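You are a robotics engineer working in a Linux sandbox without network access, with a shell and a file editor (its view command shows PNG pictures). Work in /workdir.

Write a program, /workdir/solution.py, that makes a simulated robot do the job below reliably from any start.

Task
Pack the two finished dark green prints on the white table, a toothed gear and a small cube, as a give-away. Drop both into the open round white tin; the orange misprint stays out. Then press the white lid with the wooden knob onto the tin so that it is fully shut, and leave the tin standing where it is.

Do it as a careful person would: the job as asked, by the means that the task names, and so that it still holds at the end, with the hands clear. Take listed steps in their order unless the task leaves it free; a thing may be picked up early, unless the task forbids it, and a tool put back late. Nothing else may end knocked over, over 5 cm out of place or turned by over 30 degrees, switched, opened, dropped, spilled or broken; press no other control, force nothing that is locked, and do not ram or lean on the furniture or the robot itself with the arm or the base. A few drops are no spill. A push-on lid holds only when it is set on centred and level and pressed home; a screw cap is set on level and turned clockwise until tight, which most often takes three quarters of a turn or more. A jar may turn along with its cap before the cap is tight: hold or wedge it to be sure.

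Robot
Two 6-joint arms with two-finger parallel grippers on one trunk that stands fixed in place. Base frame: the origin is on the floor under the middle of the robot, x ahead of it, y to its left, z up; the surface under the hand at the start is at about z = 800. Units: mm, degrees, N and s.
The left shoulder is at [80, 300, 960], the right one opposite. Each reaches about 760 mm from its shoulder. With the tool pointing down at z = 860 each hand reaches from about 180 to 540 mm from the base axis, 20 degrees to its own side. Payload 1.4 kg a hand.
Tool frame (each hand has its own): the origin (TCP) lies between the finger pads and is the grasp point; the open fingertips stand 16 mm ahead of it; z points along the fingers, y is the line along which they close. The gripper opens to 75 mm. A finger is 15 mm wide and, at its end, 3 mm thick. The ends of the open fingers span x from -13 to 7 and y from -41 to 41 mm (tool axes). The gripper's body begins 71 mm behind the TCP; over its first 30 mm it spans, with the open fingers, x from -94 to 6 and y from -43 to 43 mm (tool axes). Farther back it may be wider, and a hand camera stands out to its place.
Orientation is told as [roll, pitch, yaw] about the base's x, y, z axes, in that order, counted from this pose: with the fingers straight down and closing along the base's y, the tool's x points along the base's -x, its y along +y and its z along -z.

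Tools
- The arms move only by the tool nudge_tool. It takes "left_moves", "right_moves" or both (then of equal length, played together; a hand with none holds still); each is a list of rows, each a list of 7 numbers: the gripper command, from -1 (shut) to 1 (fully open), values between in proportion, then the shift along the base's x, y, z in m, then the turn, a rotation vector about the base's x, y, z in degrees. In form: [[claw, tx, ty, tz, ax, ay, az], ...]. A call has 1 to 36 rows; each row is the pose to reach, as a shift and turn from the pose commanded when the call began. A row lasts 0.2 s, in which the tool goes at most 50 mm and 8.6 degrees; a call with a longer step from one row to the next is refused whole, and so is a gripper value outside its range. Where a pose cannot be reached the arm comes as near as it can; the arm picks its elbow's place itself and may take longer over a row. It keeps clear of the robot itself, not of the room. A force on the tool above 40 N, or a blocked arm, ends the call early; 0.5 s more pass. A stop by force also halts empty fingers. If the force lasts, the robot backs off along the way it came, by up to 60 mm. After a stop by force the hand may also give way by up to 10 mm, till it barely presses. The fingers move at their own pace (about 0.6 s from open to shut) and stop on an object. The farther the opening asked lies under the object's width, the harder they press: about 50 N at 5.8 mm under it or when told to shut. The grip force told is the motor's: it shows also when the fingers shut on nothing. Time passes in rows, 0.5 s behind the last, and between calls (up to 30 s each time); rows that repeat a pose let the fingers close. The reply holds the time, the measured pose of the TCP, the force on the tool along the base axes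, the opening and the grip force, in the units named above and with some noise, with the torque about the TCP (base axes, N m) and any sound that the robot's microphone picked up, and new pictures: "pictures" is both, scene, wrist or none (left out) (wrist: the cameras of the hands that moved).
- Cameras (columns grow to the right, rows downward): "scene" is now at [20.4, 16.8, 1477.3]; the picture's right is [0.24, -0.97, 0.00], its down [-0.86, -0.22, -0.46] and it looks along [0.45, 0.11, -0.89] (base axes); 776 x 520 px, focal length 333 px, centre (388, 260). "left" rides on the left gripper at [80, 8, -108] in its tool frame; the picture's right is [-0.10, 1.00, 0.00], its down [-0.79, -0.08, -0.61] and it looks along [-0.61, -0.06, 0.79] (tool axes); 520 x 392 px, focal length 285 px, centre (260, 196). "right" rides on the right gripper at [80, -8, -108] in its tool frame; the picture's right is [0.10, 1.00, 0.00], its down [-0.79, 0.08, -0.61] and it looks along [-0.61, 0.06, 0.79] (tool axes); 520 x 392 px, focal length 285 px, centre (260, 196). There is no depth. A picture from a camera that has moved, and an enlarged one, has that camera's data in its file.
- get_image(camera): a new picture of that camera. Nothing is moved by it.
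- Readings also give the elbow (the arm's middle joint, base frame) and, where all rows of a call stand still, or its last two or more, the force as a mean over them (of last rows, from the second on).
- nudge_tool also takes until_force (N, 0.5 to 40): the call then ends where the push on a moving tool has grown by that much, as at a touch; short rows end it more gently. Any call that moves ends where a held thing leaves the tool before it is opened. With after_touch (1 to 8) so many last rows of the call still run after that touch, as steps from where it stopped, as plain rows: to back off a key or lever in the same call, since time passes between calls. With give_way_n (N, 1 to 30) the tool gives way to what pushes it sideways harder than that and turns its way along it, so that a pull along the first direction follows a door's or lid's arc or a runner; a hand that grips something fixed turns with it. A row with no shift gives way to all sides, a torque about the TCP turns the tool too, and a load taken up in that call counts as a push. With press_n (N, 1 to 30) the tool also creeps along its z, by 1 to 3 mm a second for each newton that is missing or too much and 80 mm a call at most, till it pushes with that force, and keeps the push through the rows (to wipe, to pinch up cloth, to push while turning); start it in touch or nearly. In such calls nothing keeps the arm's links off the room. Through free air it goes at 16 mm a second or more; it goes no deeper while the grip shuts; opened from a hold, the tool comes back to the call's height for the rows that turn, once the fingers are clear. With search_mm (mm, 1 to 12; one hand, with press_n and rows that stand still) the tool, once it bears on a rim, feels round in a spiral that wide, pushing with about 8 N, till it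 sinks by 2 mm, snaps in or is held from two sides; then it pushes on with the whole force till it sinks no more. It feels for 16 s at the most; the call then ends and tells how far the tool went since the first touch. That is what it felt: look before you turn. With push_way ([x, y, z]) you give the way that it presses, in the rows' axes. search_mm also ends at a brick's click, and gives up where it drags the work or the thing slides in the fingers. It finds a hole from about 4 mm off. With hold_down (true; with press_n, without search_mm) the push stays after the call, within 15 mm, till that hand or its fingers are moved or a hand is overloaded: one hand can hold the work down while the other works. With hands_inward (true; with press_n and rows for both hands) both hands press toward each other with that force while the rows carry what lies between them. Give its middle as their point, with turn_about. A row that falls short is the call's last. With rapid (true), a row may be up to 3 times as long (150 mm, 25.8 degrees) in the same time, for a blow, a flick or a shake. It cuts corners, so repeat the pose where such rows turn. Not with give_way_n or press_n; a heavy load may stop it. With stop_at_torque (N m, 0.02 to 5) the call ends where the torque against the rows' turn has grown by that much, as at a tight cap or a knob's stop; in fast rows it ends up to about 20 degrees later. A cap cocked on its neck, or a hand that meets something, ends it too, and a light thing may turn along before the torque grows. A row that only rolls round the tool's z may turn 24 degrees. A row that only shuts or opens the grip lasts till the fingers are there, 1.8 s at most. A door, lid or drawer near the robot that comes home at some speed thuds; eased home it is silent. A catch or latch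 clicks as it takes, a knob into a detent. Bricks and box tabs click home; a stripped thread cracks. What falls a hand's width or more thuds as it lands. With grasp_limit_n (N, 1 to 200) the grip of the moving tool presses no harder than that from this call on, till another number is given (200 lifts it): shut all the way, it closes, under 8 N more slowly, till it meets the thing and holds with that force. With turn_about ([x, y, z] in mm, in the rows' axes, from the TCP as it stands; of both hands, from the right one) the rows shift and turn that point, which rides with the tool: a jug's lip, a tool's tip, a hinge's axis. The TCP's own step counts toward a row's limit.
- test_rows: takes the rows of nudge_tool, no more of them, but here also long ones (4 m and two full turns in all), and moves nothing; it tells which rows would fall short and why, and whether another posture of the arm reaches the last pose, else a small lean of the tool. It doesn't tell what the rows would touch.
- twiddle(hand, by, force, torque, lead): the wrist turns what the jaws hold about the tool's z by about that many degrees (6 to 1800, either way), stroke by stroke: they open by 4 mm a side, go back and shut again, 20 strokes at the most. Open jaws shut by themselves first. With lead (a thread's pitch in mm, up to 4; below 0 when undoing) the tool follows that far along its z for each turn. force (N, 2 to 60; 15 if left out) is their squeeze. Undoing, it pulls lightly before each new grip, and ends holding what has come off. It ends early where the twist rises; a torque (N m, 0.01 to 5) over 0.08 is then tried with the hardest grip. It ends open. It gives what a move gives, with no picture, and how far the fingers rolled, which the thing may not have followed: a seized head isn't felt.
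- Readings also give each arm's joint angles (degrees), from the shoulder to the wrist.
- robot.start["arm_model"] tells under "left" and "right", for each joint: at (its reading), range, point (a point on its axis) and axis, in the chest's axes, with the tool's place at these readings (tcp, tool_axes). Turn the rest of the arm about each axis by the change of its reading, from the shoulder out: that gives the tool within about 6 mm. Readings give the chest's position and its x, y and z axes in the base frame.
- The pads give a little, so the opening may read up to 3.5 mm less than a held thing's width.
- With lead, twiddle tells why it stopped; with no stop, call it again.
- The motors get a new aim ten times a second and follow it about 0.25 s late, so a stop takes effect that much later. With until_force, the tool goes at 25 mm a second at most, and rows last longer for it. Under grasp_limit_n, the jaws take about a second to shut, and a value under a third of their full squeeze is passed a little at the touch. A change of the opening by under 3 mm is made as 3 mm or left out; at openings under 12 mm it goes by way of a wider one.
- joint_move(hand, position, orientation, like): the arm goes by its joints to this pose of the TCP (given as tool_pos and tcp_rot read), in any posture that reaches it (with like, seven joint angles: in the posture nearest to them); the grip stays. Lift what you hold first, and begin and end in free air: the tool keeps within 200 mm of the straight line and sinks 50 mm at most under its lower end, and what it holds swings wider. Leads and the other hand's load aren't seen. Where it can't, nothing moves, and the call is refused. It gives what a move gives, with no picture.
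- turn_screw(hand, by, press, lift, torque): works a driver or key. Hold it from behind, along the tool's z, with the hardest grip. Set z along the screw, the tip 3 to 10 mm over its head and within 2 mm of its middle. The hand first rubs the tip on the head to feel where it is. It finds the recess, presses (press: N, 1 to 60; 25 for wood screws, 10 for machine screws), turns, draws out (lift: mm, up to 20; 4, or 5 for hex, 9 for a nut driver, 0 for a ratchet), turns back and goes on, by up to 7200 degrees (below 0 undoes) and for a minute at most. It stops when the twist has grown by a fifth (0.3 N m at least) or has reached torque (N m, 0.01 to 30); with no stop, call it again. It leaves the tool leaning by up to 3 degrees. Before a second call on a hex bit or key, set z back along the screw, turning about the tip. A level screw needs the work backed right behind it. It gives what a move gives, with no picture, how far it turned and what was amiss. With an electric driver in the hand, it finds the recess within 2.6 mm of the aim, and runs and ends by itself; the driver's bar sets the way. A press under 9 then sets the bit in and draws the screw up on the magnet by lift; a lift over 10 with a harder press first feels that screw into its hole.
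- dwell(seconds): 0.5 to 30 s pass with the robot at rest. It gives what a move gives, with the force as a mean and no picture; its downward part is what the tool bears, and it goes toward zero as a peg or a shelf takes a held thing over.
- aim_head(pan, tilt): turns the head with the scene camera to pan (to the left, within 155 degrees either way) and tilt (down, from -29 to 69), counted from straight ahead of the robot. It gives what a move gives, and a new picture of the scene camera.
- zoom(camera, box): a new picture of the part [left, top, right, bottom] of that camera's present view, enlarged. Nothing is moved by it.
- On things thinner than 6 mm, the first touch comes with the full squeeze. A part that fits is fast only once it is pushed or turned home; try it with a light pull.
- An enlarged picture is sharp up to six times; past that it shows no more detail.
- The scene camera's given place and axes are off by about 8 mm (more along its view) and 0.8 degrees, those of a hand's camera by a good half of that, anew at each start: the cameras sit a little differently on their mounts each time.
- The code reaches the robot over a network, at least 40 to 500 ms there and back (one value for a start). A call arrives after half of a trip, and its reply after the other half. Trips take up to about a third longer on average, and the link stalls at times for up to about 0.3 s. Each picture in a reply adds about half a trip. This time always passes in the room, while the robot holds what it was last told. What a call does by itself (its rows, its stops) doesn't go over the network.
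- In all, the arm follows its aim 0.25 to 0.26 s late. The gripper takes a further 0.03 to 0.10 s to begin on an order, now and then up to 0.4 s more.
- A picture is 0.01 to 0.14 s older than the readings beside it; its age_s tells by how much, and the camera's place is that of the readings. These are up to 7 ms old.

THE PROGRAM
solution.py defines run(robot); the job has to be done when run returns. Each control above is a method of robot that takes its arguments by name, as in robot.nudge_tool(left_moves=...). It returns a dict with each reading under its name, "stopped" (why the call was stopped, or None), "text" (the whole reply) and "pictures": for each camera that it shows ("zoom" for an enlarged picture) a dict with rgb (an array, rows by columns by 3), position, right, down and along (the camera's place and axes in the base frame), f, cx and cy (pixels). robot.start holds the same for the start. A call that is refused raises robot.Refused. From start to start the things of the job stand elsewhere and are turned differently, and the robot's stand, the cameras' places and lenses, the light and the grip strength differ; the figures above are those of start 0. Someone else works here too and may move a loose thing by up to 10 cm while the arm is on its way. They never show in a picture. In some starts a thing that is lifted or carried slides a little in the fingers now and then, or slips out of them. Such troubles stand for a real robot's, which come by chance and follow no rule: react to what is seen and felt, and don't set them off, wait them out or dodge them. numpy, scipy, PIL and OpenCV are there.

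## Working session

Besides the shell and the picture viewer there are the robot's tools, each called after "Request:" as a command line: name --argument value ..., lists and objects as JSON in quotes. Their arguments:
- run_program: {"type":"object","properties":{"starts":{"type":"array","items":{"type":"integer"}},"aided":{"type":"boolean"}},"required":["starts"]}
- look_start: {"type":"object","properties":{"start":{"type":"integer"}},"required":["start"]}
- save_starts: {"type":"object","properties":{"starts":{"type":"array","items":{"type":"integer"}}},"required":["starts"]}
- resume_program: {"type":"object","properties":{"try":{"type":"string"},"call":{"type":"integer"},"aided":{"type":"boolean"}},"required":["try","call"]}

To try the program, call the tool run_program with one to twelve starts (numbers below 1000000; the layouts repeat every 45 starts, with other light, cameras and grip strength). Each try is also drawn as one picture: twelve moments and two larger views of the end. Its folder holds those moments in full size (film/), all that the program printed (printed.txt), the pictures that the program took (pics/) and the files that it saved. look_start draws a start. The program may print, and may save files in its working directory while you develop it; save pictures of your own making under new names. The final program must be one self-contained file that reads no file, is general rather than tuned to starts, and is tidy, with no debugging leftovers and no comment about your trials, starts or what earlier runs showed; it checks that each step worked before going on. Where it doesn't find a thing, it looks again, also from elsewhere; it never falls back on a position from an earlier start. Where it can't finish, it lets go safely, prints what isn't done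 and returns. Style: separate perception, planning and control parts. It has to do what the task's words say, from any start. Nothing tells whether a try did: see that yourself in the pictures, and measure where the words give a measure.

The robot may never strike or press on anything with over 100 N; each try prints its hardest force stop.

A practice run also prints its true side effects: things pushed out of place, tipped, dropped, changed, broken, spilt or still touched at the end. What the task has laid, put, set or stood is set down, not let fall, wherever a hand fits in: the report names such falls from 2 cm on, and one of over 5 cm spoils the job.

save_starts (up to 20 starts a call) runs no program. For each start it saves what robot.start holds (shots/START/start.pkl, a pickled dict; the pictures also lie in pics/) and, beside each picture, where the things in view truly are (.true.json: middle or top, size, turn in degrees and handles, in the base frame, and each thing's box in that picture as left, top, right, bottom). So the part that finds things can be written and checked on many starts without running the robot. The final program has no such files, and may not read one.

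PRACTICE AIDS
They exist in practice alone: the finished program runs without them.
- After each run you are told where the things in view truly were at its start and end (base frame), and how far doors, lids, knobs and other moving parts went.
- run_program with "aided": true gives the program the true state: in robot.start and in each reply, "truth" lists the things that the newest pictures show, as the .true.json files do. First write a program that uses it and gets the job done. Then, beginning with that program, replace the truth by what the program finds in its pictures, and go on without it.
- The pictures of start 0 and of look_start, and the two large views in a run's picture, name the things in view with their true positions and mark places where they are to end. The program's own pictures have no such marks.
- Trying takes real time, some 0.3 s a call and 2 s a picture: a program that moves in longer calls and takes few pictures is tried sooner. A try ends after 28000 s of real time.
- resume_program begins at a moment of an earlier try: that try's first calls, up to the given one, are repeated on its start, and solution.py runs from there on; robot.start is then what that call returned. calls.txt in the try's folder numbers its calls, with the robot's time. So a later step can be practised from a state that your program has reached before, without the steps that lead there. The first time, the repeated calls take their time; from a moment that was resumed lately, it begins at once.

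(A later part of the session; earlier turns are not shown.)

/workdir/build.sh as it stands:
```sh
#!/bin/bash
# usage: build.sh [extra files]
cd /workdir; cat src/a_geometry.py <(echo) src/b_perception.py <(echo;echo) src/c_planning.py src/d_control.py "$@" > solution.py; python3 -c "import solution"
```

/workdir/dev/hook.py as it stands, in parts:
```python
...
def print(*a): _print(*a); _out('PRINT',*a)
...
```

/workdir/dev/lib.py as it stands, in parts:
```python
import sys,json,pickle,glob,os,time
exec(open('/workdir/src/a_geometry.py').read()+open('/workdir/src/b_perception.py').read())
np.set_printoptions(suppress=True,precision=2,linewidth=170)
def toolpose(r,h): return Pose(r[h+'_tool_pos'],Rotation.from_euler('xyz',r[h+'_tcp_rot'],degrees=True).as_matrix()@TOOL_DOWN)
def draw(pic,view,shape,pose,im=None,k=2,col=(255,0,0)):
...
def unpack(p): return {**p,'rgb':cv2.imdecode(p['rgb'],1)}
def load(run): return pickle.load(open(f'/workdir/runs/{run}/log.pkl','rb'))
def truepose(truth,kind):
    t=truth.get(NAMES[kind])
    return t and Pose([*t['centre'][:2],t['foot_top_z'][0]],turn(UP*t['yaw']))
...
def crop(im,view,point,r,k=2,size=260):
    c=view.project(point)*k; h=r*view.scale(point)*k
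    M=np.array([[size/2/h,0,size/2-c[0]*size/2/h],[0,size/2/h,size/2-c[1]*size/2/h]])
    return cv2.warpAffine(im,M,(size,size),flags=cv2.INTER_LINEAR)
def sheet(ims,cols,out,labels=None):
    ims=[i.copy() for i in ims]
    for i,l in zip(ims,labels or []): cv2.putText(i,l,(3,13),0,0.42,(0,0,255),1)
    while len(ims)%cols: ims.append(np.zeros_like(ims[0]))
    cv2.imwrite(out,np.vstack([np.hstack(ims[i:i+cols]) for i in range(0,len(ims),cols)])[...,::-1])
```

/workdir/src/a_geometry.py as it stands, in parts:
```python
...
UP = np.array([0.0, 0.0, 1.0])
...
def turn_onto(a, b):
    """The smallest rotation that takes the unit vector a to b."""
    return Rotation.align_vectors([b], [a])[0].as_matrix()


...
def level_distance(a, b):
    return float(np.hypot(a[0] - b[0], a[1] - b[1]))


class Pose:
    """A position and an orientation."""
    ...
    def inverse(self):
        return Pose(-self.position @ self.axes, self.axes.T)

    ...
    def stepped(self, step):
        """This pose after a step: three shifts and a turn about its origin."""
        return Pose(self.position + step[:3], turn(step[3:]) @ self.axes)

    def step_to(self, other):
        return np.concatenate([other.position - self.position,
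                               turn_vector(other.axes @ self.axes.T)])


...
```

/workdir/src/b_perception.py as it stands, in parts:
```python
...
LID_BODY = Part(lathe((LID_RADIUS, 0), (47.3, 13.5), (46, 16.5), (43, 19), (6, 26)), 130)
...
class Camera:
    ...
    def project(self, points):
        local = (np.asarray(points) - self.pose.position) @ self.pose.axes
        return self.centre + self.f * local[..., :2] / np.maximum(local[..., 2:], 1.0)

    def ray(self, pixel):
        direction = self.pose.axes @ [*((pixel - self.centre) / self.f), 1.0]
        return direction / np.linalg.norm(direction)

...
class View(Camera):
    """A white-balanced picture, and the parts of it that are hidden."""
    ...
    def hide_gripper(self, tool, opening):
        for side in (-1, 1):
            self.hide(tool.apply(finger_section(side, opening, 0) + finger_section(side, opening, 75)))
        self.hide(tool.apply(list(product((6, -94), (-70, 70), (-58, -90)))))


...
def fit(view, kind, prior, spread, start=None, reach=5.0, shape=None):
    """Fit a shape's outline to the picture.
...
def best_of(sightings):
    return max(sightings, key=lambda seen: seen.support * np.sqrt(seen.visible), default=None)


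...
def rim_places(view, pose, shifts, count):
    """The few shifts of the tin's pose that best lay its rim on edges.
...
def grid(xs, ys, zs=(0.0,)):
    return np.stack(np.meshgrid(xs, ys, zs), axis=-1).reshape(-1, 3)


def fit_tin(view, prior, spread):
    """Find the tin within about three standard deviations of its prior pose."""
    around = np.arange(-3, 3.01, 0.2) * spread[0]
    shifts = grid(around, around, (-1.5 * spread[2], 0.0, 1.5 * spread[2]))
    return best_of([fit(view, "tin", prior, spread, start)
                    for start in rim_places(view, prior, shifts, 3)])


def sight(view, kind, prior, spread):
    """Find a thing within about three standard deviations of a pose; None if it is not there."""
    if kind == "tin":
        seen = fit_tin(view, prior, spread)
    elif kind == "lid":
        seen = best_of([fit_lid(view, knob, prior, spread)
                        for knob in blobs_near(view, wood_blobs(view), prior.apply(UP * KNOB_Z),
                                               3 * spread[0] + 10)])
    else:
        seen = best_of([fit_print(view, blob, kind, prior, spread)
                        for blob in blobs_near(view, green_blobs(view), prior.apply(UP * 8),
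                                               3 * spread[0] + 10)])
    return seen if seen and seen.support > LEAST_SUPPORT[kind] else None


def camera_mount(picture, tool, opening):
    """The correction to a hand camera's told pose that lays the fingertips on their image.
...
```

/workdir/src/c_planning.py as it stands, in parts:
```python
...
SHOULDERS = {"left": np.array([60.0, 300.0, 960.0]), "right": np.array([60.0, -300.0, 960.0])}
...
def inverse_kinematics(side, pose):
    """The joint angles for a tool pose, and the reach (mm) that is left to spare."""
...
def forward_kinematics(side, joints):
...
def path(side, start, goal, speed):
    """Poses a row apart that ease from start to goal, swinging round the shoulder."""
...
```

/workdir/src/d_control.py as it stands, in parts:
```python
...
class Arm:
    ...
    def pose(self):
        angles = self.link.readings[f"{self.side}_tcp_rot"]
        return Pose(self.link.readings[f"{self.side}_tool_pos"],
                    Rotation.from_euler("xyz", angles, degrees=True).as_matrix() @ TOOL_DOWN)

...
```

```bash
cd /workdir; cat > dev/lagdata.py <<'E'
exec(open('/workdir/dev/lib.py').read()); exec(open('/workdir/src/c_planning.py').read())
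def series(run):
    L=load(run); r=L[0]['reply']; cmd={h:toolpose(r,h) for h in SHOULDERS}; prev=r; out=[]; n=0
    for e in L:
        if e['type']!='call': continue
        n+=1; r=e['reply']
        if e['control']=='nudge_tool':
            h='left' if 'left_moves' in e['args'] else 'right'
            rows=np.array(e['args'][h+'_moves']); c0=cmd[h]
            cs=[inverse_kinematics(h,c0.stepped(np.r_[x[1:4]*1000,x[4:]]))[0] for x in rows]
            cmd[h]=c0.stepped(np.r_[rows[-1,1:4]*1000,rows[-1,4:]])
            if r['stopped']: cmd[h]=toolpose(r,h)
            out.append(dict(n=n,h=h,c0=inverse_kinematics(h,c0)[0],c1=cs[-1],cs=np.array(cs),q0=inverse_kinematics(h,toolpose(prev,h))[0],q1=inverse_kinematics(h,toolpose(r,h))[0],stack=e['stack'],r=r,stopped=r['stopped'],dev=toolpose(r,h).step_to(cmd[h])))
        prev=r
    return out
if __name__=='__main__':
    for run,a,b in (('010_start14',73,101),('010_start30',67,92)):
        print(run)
        for m in series(run):
            if a<=m['n']<=b: print(m['n'],'dc',m['c1']-m['c0'],'dq',m['q1']-m['q0'],'lag',m['c1']-m['q1'])
E
python3 dev/lagdata.py | sed 's/  */ /g'
```

```text
010_start14
73 dc [ 5.11 47.99 -73.11 26.5 -0.4 0.19] dq [ 4.83 46.48 -72.02 25.75 -0.26 0.29] lag [ 0.19 0.92 -1.3 0.33 -0.03 0.1 ]
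74 dc [ 0.64 1.84 -3.48 1.63 -0.47 -0.84] dq [ 0.62 2.05 -3.94 1.79 -0.07 -0.32] lag [ 0.22 0.71 -0.83 0.17 -0.43 -0.43]
75 dc [ 0.03 -0.96 1.57 -0.69 -0.35 -0.17] dq [ 0.01 0.09 0.02 -0. -0.1 -0.24] lag [ 0.23 -0.34 0.72 -0.52 -0.67 -0.36]
76 dc [-0.49 -0.52 0.4 -0.42 0.32 0.37] dq [-0.21 -0.12 0.22 0.1 -0.09 0.01] lag [-0.04 -0.74 0.9 -1.04 -0.26 0.01]
77 dc [ 0.31 -0.09 0.18 -0.29 0.78 0.33] dq [ 0.17 -0.38 1.63 -1.45 0.35 0.18] lag [ 0.1 -0.45 -0.55 0.12 0.17 0.16]
78 dc [-0.28 1.29 -1.47 1.15 -0.46 -0.54] dq [-0.1 0.23 -1.44 1.4 -0.2 0. ] lag [-0.08 0.61 -0.58 -0.14 -0.09 -0.38]
79 dc [ 0.23 0.06 -0.01 -0.74 0.03 -0.11] dq [ 0.09 0.51 -0.96 0.25 0.02 -0.45] lag [ 0.06 0.16 0.37 -1.13 -0.08 -0.04]
82 dc [-0.46 -2.46 5.86 -4.22 0.5 0.43] dq [-0.2 -0.49 4.76 -3.57 0.01 -0.01] lag [-0.2 -1.81 1.46 -1.77 0.41 0.4 ]
83 dc [ 0.22 -1.13 1.06 -0.63 0.09 0.12] dq [ 0.1 -1.05 1.27 -1.02 0.28 0.46] lag [-0.08 -1.89 1.26 -1.38 0.23 0.07]
84 dc [-0.22 -0.11 -0.95 1.17 -0.51 -0.67] dq [-0.16 -0.62 -0.03 0.35 -0.19 -0.34] lag [-0.14 -1.37 0.33 -0.56 -0.1 -0.27]
85 dc [ 0.4 2.2 -0.32 0.03 0.02 -0. ] dq [ 0.2 0.03 0.9 -0.93 0.03 -0.08] lag [ 0.06 0.8 -0.89 0.4 -0.11 -0.19]
86 dc [-0.44 0.2 -0.15 -0.26 0.46 0.52] dq [-0.17 0.18 -0.13 0.14 -0.02 -0.02] lag [-0.21 0.82 -0.91 -0.01 0.36 0.36]
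87 dc [ 0.15 0.02 -0.03 -0.97 0.11 0.13] dq [ 0. 0.58 -0.29 -0.99 0.25 0.31] lag [-0.07 0.26 -0.65 0.02 0.22 0.18]
88 dc [ 0.14 -1.7 1.33 0.81 -0.47 -0.62] dq [ 0.09 -0.38 0.9 0.98 -0.08 -0.23] lag [-0.02 -1.06 -0.22 -0.16 -0.17 -0.21]
89 dc [-0.29 -0.17 -0.64 -0.91 -0.06 0.29] dq [-0.15 -0.06 -1.04 -0.5 -0.18 0.05] lag [-0.16 -1.17 0.18 -0.57 -0.05 0.02]
92 dc [-0.2 -1.26 4.27 -2.75 0.38 0.33] dq [-0.07 -1.54 5.03 -3.29 -0.02 -0.03] lag [-0.29 -0.89 -0.58 -0.04 0.34 0.38]
93 dc [-0.05 1.28 -1.37 0.8 0.12 0.11] dq [-0.16 0.17 -0.98 0.7 0.14 0.05] lag [-0.18 0.22 -0.97 0.06 0.32 0.44]
94 dc [ 0.45 0.2 -0.29 0.11 -0.23 0.07] dq [ 0.17 0.55 -1.72 1.27 0.02 0.25] lag [ 0.1 -0.14 0.45 -1.09 0.08 0.27]
95 dc [-0.28 -1.21 1.4 -1.15 -0.25 -0.72] dq [-0.13 -0.29 1.69 -1.7 -0.01 -0.13] lag [-0.05 -1.06 0.16 -0.55 -0.16 -0.32]
96 dc [ 0.39 -0.55 0.63 -0.11 -0.12 -0.13] dq [ 0.27 -0.28 0.55 -0.08 -0.18 -0.21] lag [ 0.07 -1.33 0.24 -0.59 -0.1 -0.25]
97 dc [-0.4 -0.27 0.01 0.27 0.29 0.34] dq [-0.25 -0.42 0.26 -0.13 0.19 0.11] lag [-0.09 -1.18 -0.01 -0.19 0. -0.02]
98 dc [ 0.4 0.72 -0.78 0.2 -0.25 -0.21] dq [ 0.23 -0. -0.23 0.33 -0.15 -0.17] lag [ 0.09 -0.46 -0.56 -0.31 -0.1 -0.05]
99 dc [-0.36 0.72 0.03 -0.52 0.07 0.46] dq [-0.17 0.23 -0.32 -0.31 -0.06 0.06] lag [-0.1 0.03 -0.2 -0.53 0.03 0.35]
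010_start30
67 dc [ 31.16 47.49 -68.96 25.53 -0.11 4.36] dq [ 31.11 46.23 -69.14 25.91 -0.26 3.6 ] lag [ 0.27 0.64 -0.72 0.14 -0.25 0.32]
68 dc [ 0.92 1.37 -4.75 3.47 -0.54 -1.27] dq [ 1.01 1.42 -4.88 3.47 -0.31 -0.58] lag [ 0.18 0.59 -0.59 0.14 -0.48 -0.38]
69 dc [-0.44 -0.42 0.87 -0.54 -0.22 -0.17] dq [-0.25 -0. -0.07 0.07 -0.06 -0.37] lag [-0.01 0.17 0.35 -0.47 -0.64 -0.18]
70 dc [ 0.39 -0.41 0.26 -0.18 -0.16 0.71] dq [ 0.3 -0.14 0.64 -0.59 -0.51 0.41] lag [ 0.08 -0.1 -0.03 -0.05 -0.29 0.11]
71 dc [-0.4 0.3 -1.04 0.7 0.84 -0.55] dq [-0.24 0.11 -0.4 0.39 0.47 -0.05] lag [-0.08 0.09 -0.67 0.26 0.08 -0.39]
72 dc [-0.2 0.8 -0.46 0.2 0.17 0.36] dq [-0.03 0.01 0. 0.08 -0.04 -0.06] lag [-0.24 0.88 -1.14 0.37 0.29 0.02]
73 dc [-0.06 0.23 -0.45 0.12 0.09 0.42] dq [-0.08 0.47 -0.79 0.22 0.22 0.31] lag [-0.22 0.64 -0.8 0.27 0.16 0.13]
76 dc [-0.07 -2.03 5.11 -3.96 0.08 0.23] dq [-0.11 -0.32 4.05 -3.23 0.11 0. ] lag [-0.18 -1.07 0.27 -0.46 0.13 0.36]
77 dc [ 0.2 -0.49 0.15 -0.16 -0.34 0.05] dq [ 0.08 0.02 -0.2 0.18 -0.1 0.43] lag [-0.06 -1.58 0.62 -0.8 -0.11 -0.02]
78 dc [-0.17 -0.51 0.36 -0.34 0.16 -0.61] dq [-0.05 -0.33 0.15 -0.12 -0.02 -0.45] lag [-0.18 -1.76 0.83 -1.02 0.07 -0.17]
79 dc [-0. 0.48 -2.28 1.93 0. -0. ] dq [-0.01 0.02 -1.39 1.27 0. 0.01] lag [-0.17 -1.3 -0.06 -0.36 0.07 -0.17]
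80 dc [ 0.03 0.35 0.85 -0.57 -0.02 -0.03] dq [-0.02 -0.28 1.51 -1.23 0.11 0.02] lag [-0.12 -0.67 -0.72 0.3 -0.06 -0.22]
81 dc [ 0.13 1.58 -0.96 0.72 -0.32 -0.04] dq [ 0.07 0.42 -1.33 1.22 -0.24 -0.06] lag [-0.06 0.49 -0.35 -0.2 -0.14 -0.2 ]
84 dc [ 0.34 0.13 1.98 -1.72 -0.16 -0.09] dq [ 0.22 0.27 1.53 -2. -0.07 -0.09] lag [ 0.06 0.35 0.11 0.08 -0.23 -0.2 ]
85 dc [-0.4 -0.93 -0.43 0.6 0.15 0.2 ] dq [-0.24 -0.34 0. 0.53 0.07 -0.05] lag [-0.1 -0.24 -0.33 0.15 -0.15 0.05]
86 dc [ 0.4 0.73 -0.36 -0.32 -0.15 0.34] dq [ 0.2 0.15 -0.27 0.22 -0.03 0.24] lag [ 0.1 0.34 -0.42 -0.39 -0.27 0.15]
87 dc [-0.4 -0.02 0.77 -0.28 -0.01 -0.55] dq [-0.2 -0.07 0.16 -0.29 -0.02 -0.16] lag [-0.1 0.38 0.2 -0.38 -0.26 -0.23]
88 dc [ 0.4 -1.23 0.66 -0.42 -0.05 -0.08] dq [ 0.23 -0.26 1.07 -1.3 -0.03 -0.18] lag [ 0.07 -0.58 -0.21 0.5 -0.28 -0.13]
89 dc [-0.4 0.09 -0.83 0.88 -0.01 0.54] dq [-0.28 0.01 -0.21 0.6 0.1 0.14] lag [-0.05 -0.51 -0.83 0.78 -0.4 0.27]
90 dc [ 0.4 0.01 -0.18 0.28 -0.12 -0.16] dq [ 0.24 -0.07 0.11 -0.03 -0.08 -0.11] lag [ 0.11 -0.43 -1.12 1.1 -0.44 0.23]
91 dc [-0.4 0.37 -0.28 0.31 -0.04 0.16] dq [-0.25 0.14 -0.73 1.09 0.05 0.2 ] lag [-0.04 -0.2 -0.68 0.33 -0.53 0.18]
```

```bash
cd /workdir; cat > dev/t_lag2.py <<'E'
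exec(open('/workdir/dev/lagdata.py').read().split("if __name__")[0])
def torque(h,q,r):
    p=forward_kinematics(h,q); J=[]
    for j in range(6):
        d=np.zeros(6); d[j]=.01; s=p.step_to(forward_kinematics(h,q+d))/.01
        J.append(np.r_[np.degrees(s[:3])/1000,s[3:]])
    return -np.array(J)@np.r_[r[h+'_contact_force'],r[h+'_torque']]
if __name__=='__main__':
  for run,a,b in (('010_start14',73,109),):
    print(run)
    for m in series(run):
        if a<=m['n']<=b: print(m['n'],len(m['cs']),'dq',m['q1']-m['q0'],'lag',m['c1']-m['q1'],'tau',torque(m['h'],m['q1'],m['r']),'dev %.0f'%np.linalg.norm(m['dev'][:3]))
  for run in ('009_start0','010_start2','010_start3','010_start6','010_start30','010_start32','010_start43'):
    S=[m for m in series(run) if 'bear' in m['stack'] and not m['stopped']]
    L=np.array([m['c1']-m['q1'] for m in S]); T=np.array([torque(m['h'],m['q1'],m['r']) for m in S])
    print(run,'k',np.array([np.polyfit(L[:,j],T[:,j],1)[0] for j in range(6)]),'maxdev %.0f'%max(np.linalg.norm(m['dev'][:3]) for m in S),'maxlag',abs(L).max(0))
E
python3 dev/t_lag2.py | sed 's/  */ /g'
```

```text
010_start14
73 11 dq [ 4.83 46.48 -72.02 25.75 -0.26 0.29] lag [ 0.19 0.92 -1.3 0.33 -0.03 0.1 ] tau [-0.63 -1.27 -2.09 -1.92 -0.16 0.09] dev 3
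74 3 dq [ 0.62 2.05 -3.94 1.79 -0.07 -0.32] lag [ 0.22 0.71 -0.83 0.17 -0.43 -0.43] tau [ 0.31 -1.2 -1.84 -1.71 0.06 -0.05] dev 3
75 3 dq [ 0.01 0.09 0.02 -0. -0.1 -0.24] lag [ 0.23 -0.34 0.72 -0.52 -0.67 -0.36] tau [ 0.6 0.37 0.2 0.04 0.13 -0.09] dev 1
76 3 dq [-0.21 -0.12 0.22 0.1 -0.09 0.01] lag [-0.04 -0.74 0.9 -1.04 -0.26 0.01] tau [ 0.25 -1.01 -0.97 -0.66 0.05 -0.03] dev 5
77 3 dq [ 0.17 -0.38 1.63 -1.45 0.35 0.18] lag [ 0.1 -0.45 -0.55 0.12 0.17 0.16] tau [0.07 1.36 2.26 2.12 0.06 0.01] dev 8
78 3 dq [-0.1 0.23 -1.44 1.4 -0.2 0. ] lag [-0.08 0.61 -0.58 -0.14 -0.09 -0.38] tau [-0.54 -0.17 -0.53 -0.61 -0.2 0.04] dev 3
79 3 dq [ 0.09 0.51 -0.96 0.25 0.02 -0.45] lag [ 0.06 0.16 0.37 -1.13 -0.08 -0.04] tau [ 0.17 -1.43 -2.13 -1.97 0.03 -0.06] dev 3
82 4 dq [-0.2 -0.49 4.76 -3.57 0.01 -0.01] lag [-0.2 -1.81 1.46 -1.77 0.41 0.4 ] tau [0.12 0.06 0.95 1.15 0.06 0.05] dev 13
83 3 dq [ 0.1 -1.05 1.27 -1.02 0.28 0.46] lag [-0.08 -1.89 1.26 -1.38 0.23 0.07] tau [0.02 0.4 1.44 1.55 0. 0.06] dev 15
84 3 dq [-0.16 -0.62 -0.03 0.35 -0.19 -0.34] lag [-0.14 -1.37 0.33 -0.56 -0.1 -0.27] tau [-0.22 0.12 0.85 0.99 -0.06 0.01] dev 13
85 3 dq [ 0.2 0.03 0.9 -0.93 0.03 -0.08] lag [ 0.06 0.8 -0.89 0.4 -0.11 -0.19] tau [ 0.2 0.62 0.47 0.21 0.06 -0.06] dev 3
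86 3 dq [-0.17 0.18 -0.13 0.14 -0.02 -0.02] lag [-0.21 0.82 -0.91 -0.01 0.36 0.36] tau [ 0.1 -1.26 -2.06 -1.84 0.03 0.04] dev 4
87 3 dq [ 0. 0.58 -0.29 -0.99 0.25 0.31] lag [-0.07 0.26 -0.65 0.02 0.22 0.18] tau [-0.07 0.17 0.41 0.42 0.02 0.03] dev 2
88 3 dq [ 0.09 -0.38 0.9 0.98 -0.08 -0.23] lag [-0.02 -1.06 -0.22 -0.16 -0.17 -0.21] tau [ 0.45 0.72 1.84 1.85 0.1 -0.04] dev 13
89 3 dq [-0.15 -0.06 -1.04 -0.5 -0.18 0.05] lag [-0.16 -1.17 0.18 -0.57 -0.05 0.02] tau [-0.27 0.41 1.6 1.75 -0.07 0.05] dev 13
92 3 dq [-0.07 -1.54 5.03 -3.29 -0.02 -0.03] lag [-0.29 -0.89 -0.58 -0.04 0.34 0.38] tau [-0.56 -0.61 0.43 0.83 -0.15 0.05] dev 14
93 3 dq [-0.16 0.17 -0.98 0.7 0.14 0.05] lag [-0.18 0.22 -0.97 0.06 0.32 0.44] tau [-0.92 -0.14 -0.1 -0.05 -0.22 0.05] dev 5
94 3 dq [ 0.17 0.55 -1.72 1.27 0.02 0.25] lag [ 0.1 -0.14 0.45 -1.09 0.08 0.27] tau [-0.03 -1.83 -2.26 -1.72 0. 0. ] dev 3
95 3 dq [-0.13 -0.29 1.69 -1.7 -0.01 -0.13] lag [-0.05 -1.06 0.16 -0.55 -0.16 -0.32] tau [ 0.37 0.88 0.72 0.36 0.1 -0.03] dev 11
96 3 dq [ 0.27 -0.28 0.55 -0.08 -0.18 -0.21] lag [ 0.07 -1.33 0.24 -0.59 -0.1 -0.25] tau [ 0.11 0.19 1.52 1.68 0.02 -0.04] dev 14
97 3 dq [-0.25 -0.42 0.26 -0.13 0.19 0.11] lag [-0.09 -1.18 -0.01 -0.19 0. -0.02] tau [ 0.12 0.11 1.5 1.69 0.06 -0. ] dev 13
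98 3 dq [ 0.23 -0. -0.23 0.33 -0.15 -0.17] lag [ 0.09 -0.46 -0.56 -0.31 -0.1 -0.05] tau [ 0.61 0.64 1.36 1.24 0.2 -0.1 ] dev 10
99 3 dq [-0.17 0.23 -0.32 -0.31 -0.06 0.06] lag [-0.1 0.03 -0.2 -0.53 0.03 0.35] tau [-0.43 -0.89 -1.38 -1.14 -0.15 0.07] dev 4
102 9 dq [ 0.05 -0.81 4.33 -6.32 -0.12 0.13] lag [-0.15 0.97 0.75 0.84 0.15 0.22] tau [-0.4 2.18 2.08 1.15 -0.13 0.05] dev 18
105 4 dq [-0.02 0.01 -0.29 0.48 0.18 0.08] lag [-0.02 -0.34 0.42 0. -0.05 -0.08] tau [ 0.44 0.94 1.27 0.92 0.13 -0.03] dev 1
106 4 dq [ 0.1 -0.23 0.78 -0.34 -0.1 -0. ] lag [-0.12 1.78 0.9 2.91 0.08 -0.07] tau [-0.02 0.4 -1.47 -1.77 -0.01 -0.03] dev 35
107 4 dq [-0.11 0.23 -0.36 0.43 0.08 0.08] lag [-0.02 2.84 2.12 4.81 0.03 -0.14] tau [-0.37 2.62 0.75 -0.47 -0.05 0.02] dev 61
108 4 dq [ 0. -0.09 0.54 -0.44 -0. -0. ] lag [-0.02 4.23 2.44 7.57 0.06 -0.13] tau [0.31 4.37 2.03 0.1 0.07 0.01] dev 86
109 4 dq [-0. 0.33 -0.48 -1.45 0.03 -0.06] lag [-0.01 5.2 3.77 11.34 0.07 -0.06] tau [ 0.31 0.39 0.63 0.54 0.08 -0.01] dev 0
009_start0 k [ 3.37 1.4 1.24 0.17 -0.21 -0.02] maxdev 96 maxlag [0.11 7.23 4.33 5.26 0.25 0.19]
010_start2 k [ 0.51 1.38 1.4 0.15 -0.07 0.02] maxdev 123 maxlag [ 0.11 7.76 4.61 10.03 0.4 0.19]
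010_start3 k [ 2.69 1.2 1.15 0.13 -0.55 0.4 ] maxdev 101 maxlag [0.12 5.03 2.84 9.6 0.22 0.13]
010_start6 k [-2.04 1.34 1.55 0.25 0.54 -0.31] maxdev 77 maxlag [0.12 6.29 3.79 4.5 0.14 0.13]
010_start30 k [1.1 1.46 1.69 0.23 0.15 0.16] maxdev 112 maxlag [0.11 6.47 3.48 9.85 0.64 0.32]
010_start32 k [-1.09 1.28 1.57 0.22 0.64 0.12] maxdev 64 maxlag [0.19 4.59 3.97 4.75 0.22 0.16]
010_start43 k [-17.15 1.13 0.86 0.03 -3.34 0.25] maxdev 81 maxlag [0.11 3.58 2.34 8.3 0.18 0.52]
```

```bash
cd /workdir; cat > dev/t_lag3.py <<'E'
exec(open('/workdir/dev/lagdata.py').read().split("if __name__")[0])
S=[m for r in ('010_start14','010_start30','009_start0','010_start43') for m in series(r)]
Q=np.array([m['q1'] for m in S]); R=np.array([m['r'][m['h']+'_joint angles'] for m in S])[:,[0,1,3,4,5,6]]
for j in range(6):
    p=np.polyfit(R[:,j],Q[:,j],1); print(j,p,np.std(Q[:,j]-np.polyval(p,R[:,j])))
last=None
for m in series('010_start14'):
    r=np.array(m['r'][m['h']+'_joint angles'])[[0,1,3,4,5,6]]
    if 73<=m['n']<=101: print(m['n'],'t',m['r']['time'],'c',m['c1'][1:4],'ik',m['q1'][1:4],'read',r[1:4],'pos',m['r'][m['h']+'_tool_pos'],m['r'][m['h']+'_tcp_rot'])
L=load('010_start14'); print([e for e in L if e['type']=='call'][78]['reply']['text'][:1500])
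E
python3 dev/t_lag3.py | sed 's/  */ /g'
```

```text
0 [0.24 1.29] 28.03109277807909
1 [1. 0.01] 0.05492650380431253
2 [ 1. -13.77] 0.0945548732524947
3 [ 1. -76.25] 0.07313573034129951
4 [ 0.65 -58.58] 4.537128942202434
5 [ 0.68 -0.23] 11.755554903037115
73 t 145.7 c [ 57. 25.4 -32.65] ik [ 56.08 26.69 -32.98] read [56.1 40.5 43.2] pos [624.0, -65.6, 927.1] [-0.3, -40.2, 22.9]
74 t 147.1 c [ 58.85 21.92 -31.02] ik [ 58.13 22.75 -31.18] read [58.1 36.5 45.1] pos [625.4, -57.8, 927.6] [-0.1, -40.3, 23.1]
75 t 148.5 c [ 57.88 23.49 -31.71] ik [ 58.22 22.77 -31.19] read [58. 37. 44.8] pos [625.3, -57.8, 926.6] [0.0, -40.2, 22.8]
76 t 149.8 c [ 57.36 23.89 -32.13] ik [ 58.1 22.99 -31.09] read [58. 36.9 45. ] pos [625.4, -60.5, 926.2] [-0.1, -40.0, 22.6]
77 t 151.2 c [ 57.27 24.07 -32.42] ik [ 57.72 24.62 -32.54] read [57.7 38.5 43.6] pos [624.9, -57.8, 922.7] [0.1, -40.2, 23.0]
78 t 152.6 c [ 58.56 22.6 -31.27] ik [ 57.95 23.19 -31.13] read [57.9 37. 45.1] pos [624.7, -59.7, 926.6] [-0.1, -40.0, 22.9]
79 t 154.0 c [ 58.62 22.59 -32.01] ik [ 58.46 22.23 -30.88] read [58.5 36. 45.3] pos [625.7, -57.8, 927.0] [0.3, -40.2, 22.4]
82 t 156.4 c [ 56.16 28.45 -36.23] ik [ 57.97 26.99 -34.46] read [57.9 40.9 41.7] pos [625.2, -60.3, 908.8] [0.3, -39.5, 22.2]
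83 t 157.8 c [ 55.03 29.51 -36.86] ik [ 56.92 28.26 -35.47] read [57. 41.9 40.9] pos [625.0, -58.7, 913.6] [0.2, -40.3, 22.9]
84 t 159.1 c [ 54.92 28.57 -35.68] ik [ 56.29 28.23 -35.12] read [56.1 42.3 40.9] pos [625.1, -60.8, 919.5] [0.3, -40.6, 22.3]
85 t 160.5 c [ 57.12 28.24 -35.66] ik [ 56.32 29.13 -36.06] read [56.4 42.8 40.3] pos [624.6, -58.5, 915.3] [0.4, -40.6, 22.4]
86 t 161.9 c [ 57.33 28.09 -35.92] ik [ 56.51 29.01 -35.92] read [56.5 42.8 40.3] pos [625.1, -60.3, 913.9] [0.4, -40.4, 22.2]
87 t 163.3 c [ 57.35 28.06 -36.89] ik [ 57.09 28.71 -36.9 ] read [57.1 42.4 39.4] pos [628.7, -58.2, 911.9] [0.4, -41.1, 22.6]
88 t 164.6 c [ 55.65 29.39 -36.08] ik [ 56.71 29.61 -35.92] read [56.7 43.5 40.2] pos [622.5, -59.8, 907.9] [0.5, -39.6, 22.4]
89 t 166.0 c [ 55.48 28.75 -36.99] ik [ 56.64 28.57 -36.42] read [56.5 42.5 39.7] pos [628.3, -59.7, 916.4] [0.3, -41.2, 22.3]
92 t 168.3 c [ 54.21 33.02 -39.74] ik [ 55.11 33.6 -39.71] read [55.2 47.2 36.6] pos [625.0, -61.9, 906.5] [0.3, -41.0, 22.2]
93 t 169.6 c [ 55.5 31.65 -38.94] ik [ 55.28 32.62 -39. ] read [55.3 46.4 37.3] pos [626.2, -62.9, 909.6] [0.4, -41.1, 22.1]
94 t 171.0 c [ 55.69 31.35 -38.83] ik [ 55.83 30.91 -37.74] read [55.8 44.7 38.5] pos [626.3, -61.0, 912.4] [0.2, -41.0, 22.6]
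95 t 172.4 c [ 54.48 32.75 -39.98] ik [ 55.54 32.59 -39.44] read [55.5 46.3 36.9] pos [627.4, -62.0, 908.0] [0.3, -41.3, 22.3]
96 t 173.8 c [ 53.93 33.38 -40.1 ] ik [ 55.27 33.15 -39.51] read [55.2 47.1 36.6] pos [625.1, -60.2, 907.4] [0.3, -41.1, 22.3]
97 t 175.2 c [ 53.66 33.4 -39.83] ik [ 54.84 33.4 -39.65] read [54.9 47.1 36.7] pos [625.9, -62.2, 910.4] [0.4, -41.4, 22.2]
98 t 176.5 c [ 54.38 32.62 -39.63] ik [ 54.84 33.18 -39.32] read [54.9 46.8 37. ] pos [624.7, -60.4, 911.2] [0.4, -41.3, 22.2]
99 t 177.9 c [ 55.1 32.65 -40.15] ik [ 55.07 32.85 -39.63] read [55. 46.7 36.6] pos [627.4, -61.5, 911.6] [0.3, -41.7, 22.1]
time: 154.0
left_tool_pos: [320.5, 420.1, 950.5]
left_tcp_rot: [-0.4, -43.4, -57.2]
left_contact_force: [-0.7, -1.4, -1.2]
left_torque: [0.09, 0.05, 0.01]
left_gripper_width: 30.0
left_gripper_force: 0.0
left_joint angles: [-41.2, 6.8, 0.0, 107.8, 73.8, 47.3, -101.9]
left_elbow: [98.0, 333.9, 1221.9]
right_tool_pos: [625.7, -57.8, 927.0]
right_tcp_rot: [0.3, -40.2, 22.4]
right_contact_force: [-7.5, -3.6, -2.0]
right_torque: [0.01, -0.03, 0.05]
right_gripper_width: 19.2
right_gripper_force: 56.9
right_joint angles: [23.2, 58.5, 0.0, 36.0, 45.3, 90.2, 0.6]
right_elbow: [285.0, -202.9, 1098.1]
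right joints allow a turn about the tool's z of: [120.0, -120.0]
chest position: [-0.2, -0.1, 960.0]
chest axes: [[1.0, 0.0, 0.0], [0.0, 1.0, 0.0], [0.0, 0.0, 1.0]]
head pan, tilt: [2.0, 54.9]
```

```bash
cd /workdir
python3 - <<'E'
p=open('src/b_perception.py').read()
old=p[p.index('def fit_tin'):p.index('def sight(')]
p=p.replace(old,'''def fit_tin(view, prior, spread):
    """Find the tin within about three standard deviations of its prior pose."""
    around = np.arange(-3, 3.01, min(0.2, 3.5 / spread[0])) * spread[0]
    sight_line = view.ray(view.project(prior.position))
    shifts = grid(around, around, (-20.0, 0.0, 20.0)) @ turn_onto(UP, sight_line).T
    return best_of([fit(view, "tin", prior, spread, start)
                    for start in rim_places(view, prior, shifts, 3)])


''')
open('src/b_perception.py','w').write(p)
E
cat > dev/lidcases.py <<'E'
exec(open('/workdir/dev/lib.py').read())
def lidviews(pattern):
  for d in sorted(glob.glob('/workdir/runs/'+pattern)):
    run=os.path.basename(d); n=0
    L=load(run); mounts={}
    for e in L:
        if e['type']=='call':
            n+=1
            if e['control']=='zoom' and '_align' in e['stack'] and e['args']['camera']!='scene':
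                h=e['args']['camera']; r=e['reply']; pic=unpack(r['pictures']['zoom']); tool=toolpose(r,h)
                v=View(pic,mounts.get(h) or Pose()); v.hide_gripper(tool,r[h+'_gripper_width'])
                t=e['truth']['lid']; lid=Pose([*t['centre'][:2],t['centre'][2]-22]); tin=truepose(e['truth'],'tin')
                holder=[s for s in('left','right') if r[s+'_gripper_force']>20]
                yield dict(run=run,n=n,view=v,pic=pic,lid=lid,tin=Pose(tin.position),watch=level_distance(tool.position,tin.position)>100,r=r,h=h,holder=holder and holder[0],tilt=t['tilt'])
            if e['control']=='zoom' and 'calibrate' in e['stack']:
                h=e['args']['camera']; mounts[h]=camera_mount(unpack(e['reply']['pictures']['zoom']),toolpose(e['reply'],h),75.)
E
cat > dev/t_lid.py <<'E'
exec(open('/workdir/dev/lidcases.py').read())
ims=[];L=[];cases=[];tcases=[];last={}
for c in lidviews('0[01][09]_*'):
    if not c['watch']: continue
    v=c['view']; gap=c['lid'].position[2]-860
    if c['run'] not in last:
        s=fit_tin(v,c['tin'],np.array([25,25,25,3,3,1])); last[c['run']]=s.pose
        print(c['run'],'tin',s.support,s.visible,s.pose.position-c['tin'].position)
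    if c['run'] in('010_start32','010_start3'): continue
    tin=last[c['run']]; prior=tin@(c['tin'].inverse()@c['lid'])
    s=fit(v,'lid',prior,[2,2,2,3,3,1],shape=[LID_BODY],reach=5)
    if gap>3: cases.append([v,prior,[1,1,1,3,3,1],s.pose])
    if gap>15: tcases.append([v,tin,[1,1,1,3,3,1],tin])
    print(c['run'],c['n'],'gap',gap,'%.2f %.2f'%(s.support,s.visible),prior.step_to(s.pose))
    if gap>15 or gap<-13:
        im=draw(c['pic'],v,[LID_BODY],s.pose,k=3); ims.append(crop(im,v,prior.position,60,k=3,size=460)[115:345][::-1,::-1]); L.append(c['run'])
sheet(ims[:12],3,'/tmp/s.png',L)
pickle.dump(None,open('/tmp/x','wb'))
E
python3 dev/t_lid.py
```

```text
009_start0 tin 0.8492857464280341 0.7111111111111111 [  8.03  18.46 -16.54]
009_start0 77 gap 23.0 0.84 0.78 [-0.    0.29  2.77 -2.41 -1.04 -0.11]
009_start0 84 gap 10.0 0.82 0.77 [ 0.25 -0.3   2.46 -2.44 -1.07 -0.07]
009_start0 90 gap 5.0 0.79 0.76 [-0.56 -0.49  2.55 -2.19 -1.24 -0.07]
009_start0 93 gap -13.0 0.63 0.76 [ 0.03 -0.42  2.24 -1.53 -1.17 -0.08]
009_start0 106 gap -14.0 0.68 0.78 [-0.68  0.    2.29 -1.24 -0.46  0.02]
010_start14 tin 0.8572429616590169 0.6555555555555556 [ 0.76 16.89 19.55]
010_start14 81 gap 22.0 0.78 0.68 [-0.06 -1.04  1.38 -1.96 -0.76  0.07]
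010_start14 91 gap 11.0 0.80 0.67 [ 0.64 -0.05  1.52 -1.88 -1.66  0.21]
010_start14 101 gap 7.0 0.79 0.68 [ 0.3  -0.27  1.28 -1.6  -2.28  0.19]
010_start14 104 gap 2.0 0.82 0.59 [ 3.63  2.55  1.96 -0.57 -4.08  0.  ]
010_start2 tin 0.904829826091177 0.6388888888888888 [-1.1  10.85 -1.81]
010_start2 73 gap 21.0 0.89 0.81 [-0.64 -0.1   2.1  -1.86  0.91 -0.25]
010_start2 81 gap 10.0 0.86 0.82 [-0.77  0.56  1.15 -1.8   0.87 -0.09]
010_start2 90 gap 7.0 0.84 0.82 [-0.68  0.03  1.15 -1.74  0.54 -0.13]
010_start2 93 gap -13.0 0.66 0.80 [ 0.19  0.44  1.89 -1.12  0.24 -0.1 ]
010_start2 106 gap -14.0 0.70 0.81 [ 0.75  0.29  1.46 -1.77 -0.59 -0.19]
010_start3 tin 0.4735481942380814 1.0 [ 6.88 44.34  9.28]
010_start30 tin 0.6153146602076822 0.7055555555555556 [ 6.81 11.94 -2.05]
010_start30 75 gap 22.0 0.82 0.55 [-0.31 -0.63  1.61 -7.02 -0.84  0.26]
010_start30 83 gap 12.0 0.78 0.57 [-0.49 -0.79  2.68 -7.09 -1.14  0.24]
010_start30 93 gap 5.0 0.77 0.61 [-0.1  -1.63  2.63 -7.18 -1.35  0.27]
010_start30 96 gap 1.0 0.70 0.68 [ 0.26 -1.15  2.5  -4.93 -2.28  0.18]
010_start32 tin 0.608120686790115 0.5777777777777777 [69.5  12.76 55.33]
010_start43 tin 0.7794233697781228 1.0 [ 17.33 -26.3   13.14]
010_start43 72 gap 22.0 0.61 1.00 [ 3.01  2.46  2.3  -1.56 -2.87 -0.07]
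010_start43 82 gap 12.0 0.61 1.00 [ 0.87 -1.5   1.73  0.31 -4.02  0.14]
010_start43 89 gap 5.0 0.72 1.00 [ 0.3  -1.64  1.97  0.24 -3.9   0.02]
010_start43 92 gap 4.0 0.77 1.00 [ 3.91 -3.68  1.85 -0.6  -6.55  0.21]
010_start6 tin 0.8490022920749474 0.6777777777777778 [-24.31  -5.7    1.07]
010_start6 79 gap 20.0 0.78 0.68 [-0.19 -1.53  1.84 -3.07  1.91 -0.07]
010_start6 84 gap 10.0 0.81 0.68 [ 0.13 -0.17  1.67 -3.32  2.24 -0.05]
010_start6 92 gap 5.0 0.79 0.69 [ 0.38 -0.92  1.47 -3.02  2.29 -0.02]
010_start6 95 gap -13.0 0.75 0.69 [ 1.14 -1.24  2.46 -1.11  2.48  0.  ]
010_start6 108 gap -14.0 0.72 0.68 [ 2.37 -1.05  1.9  -0.62 -0.03  0.04]
```

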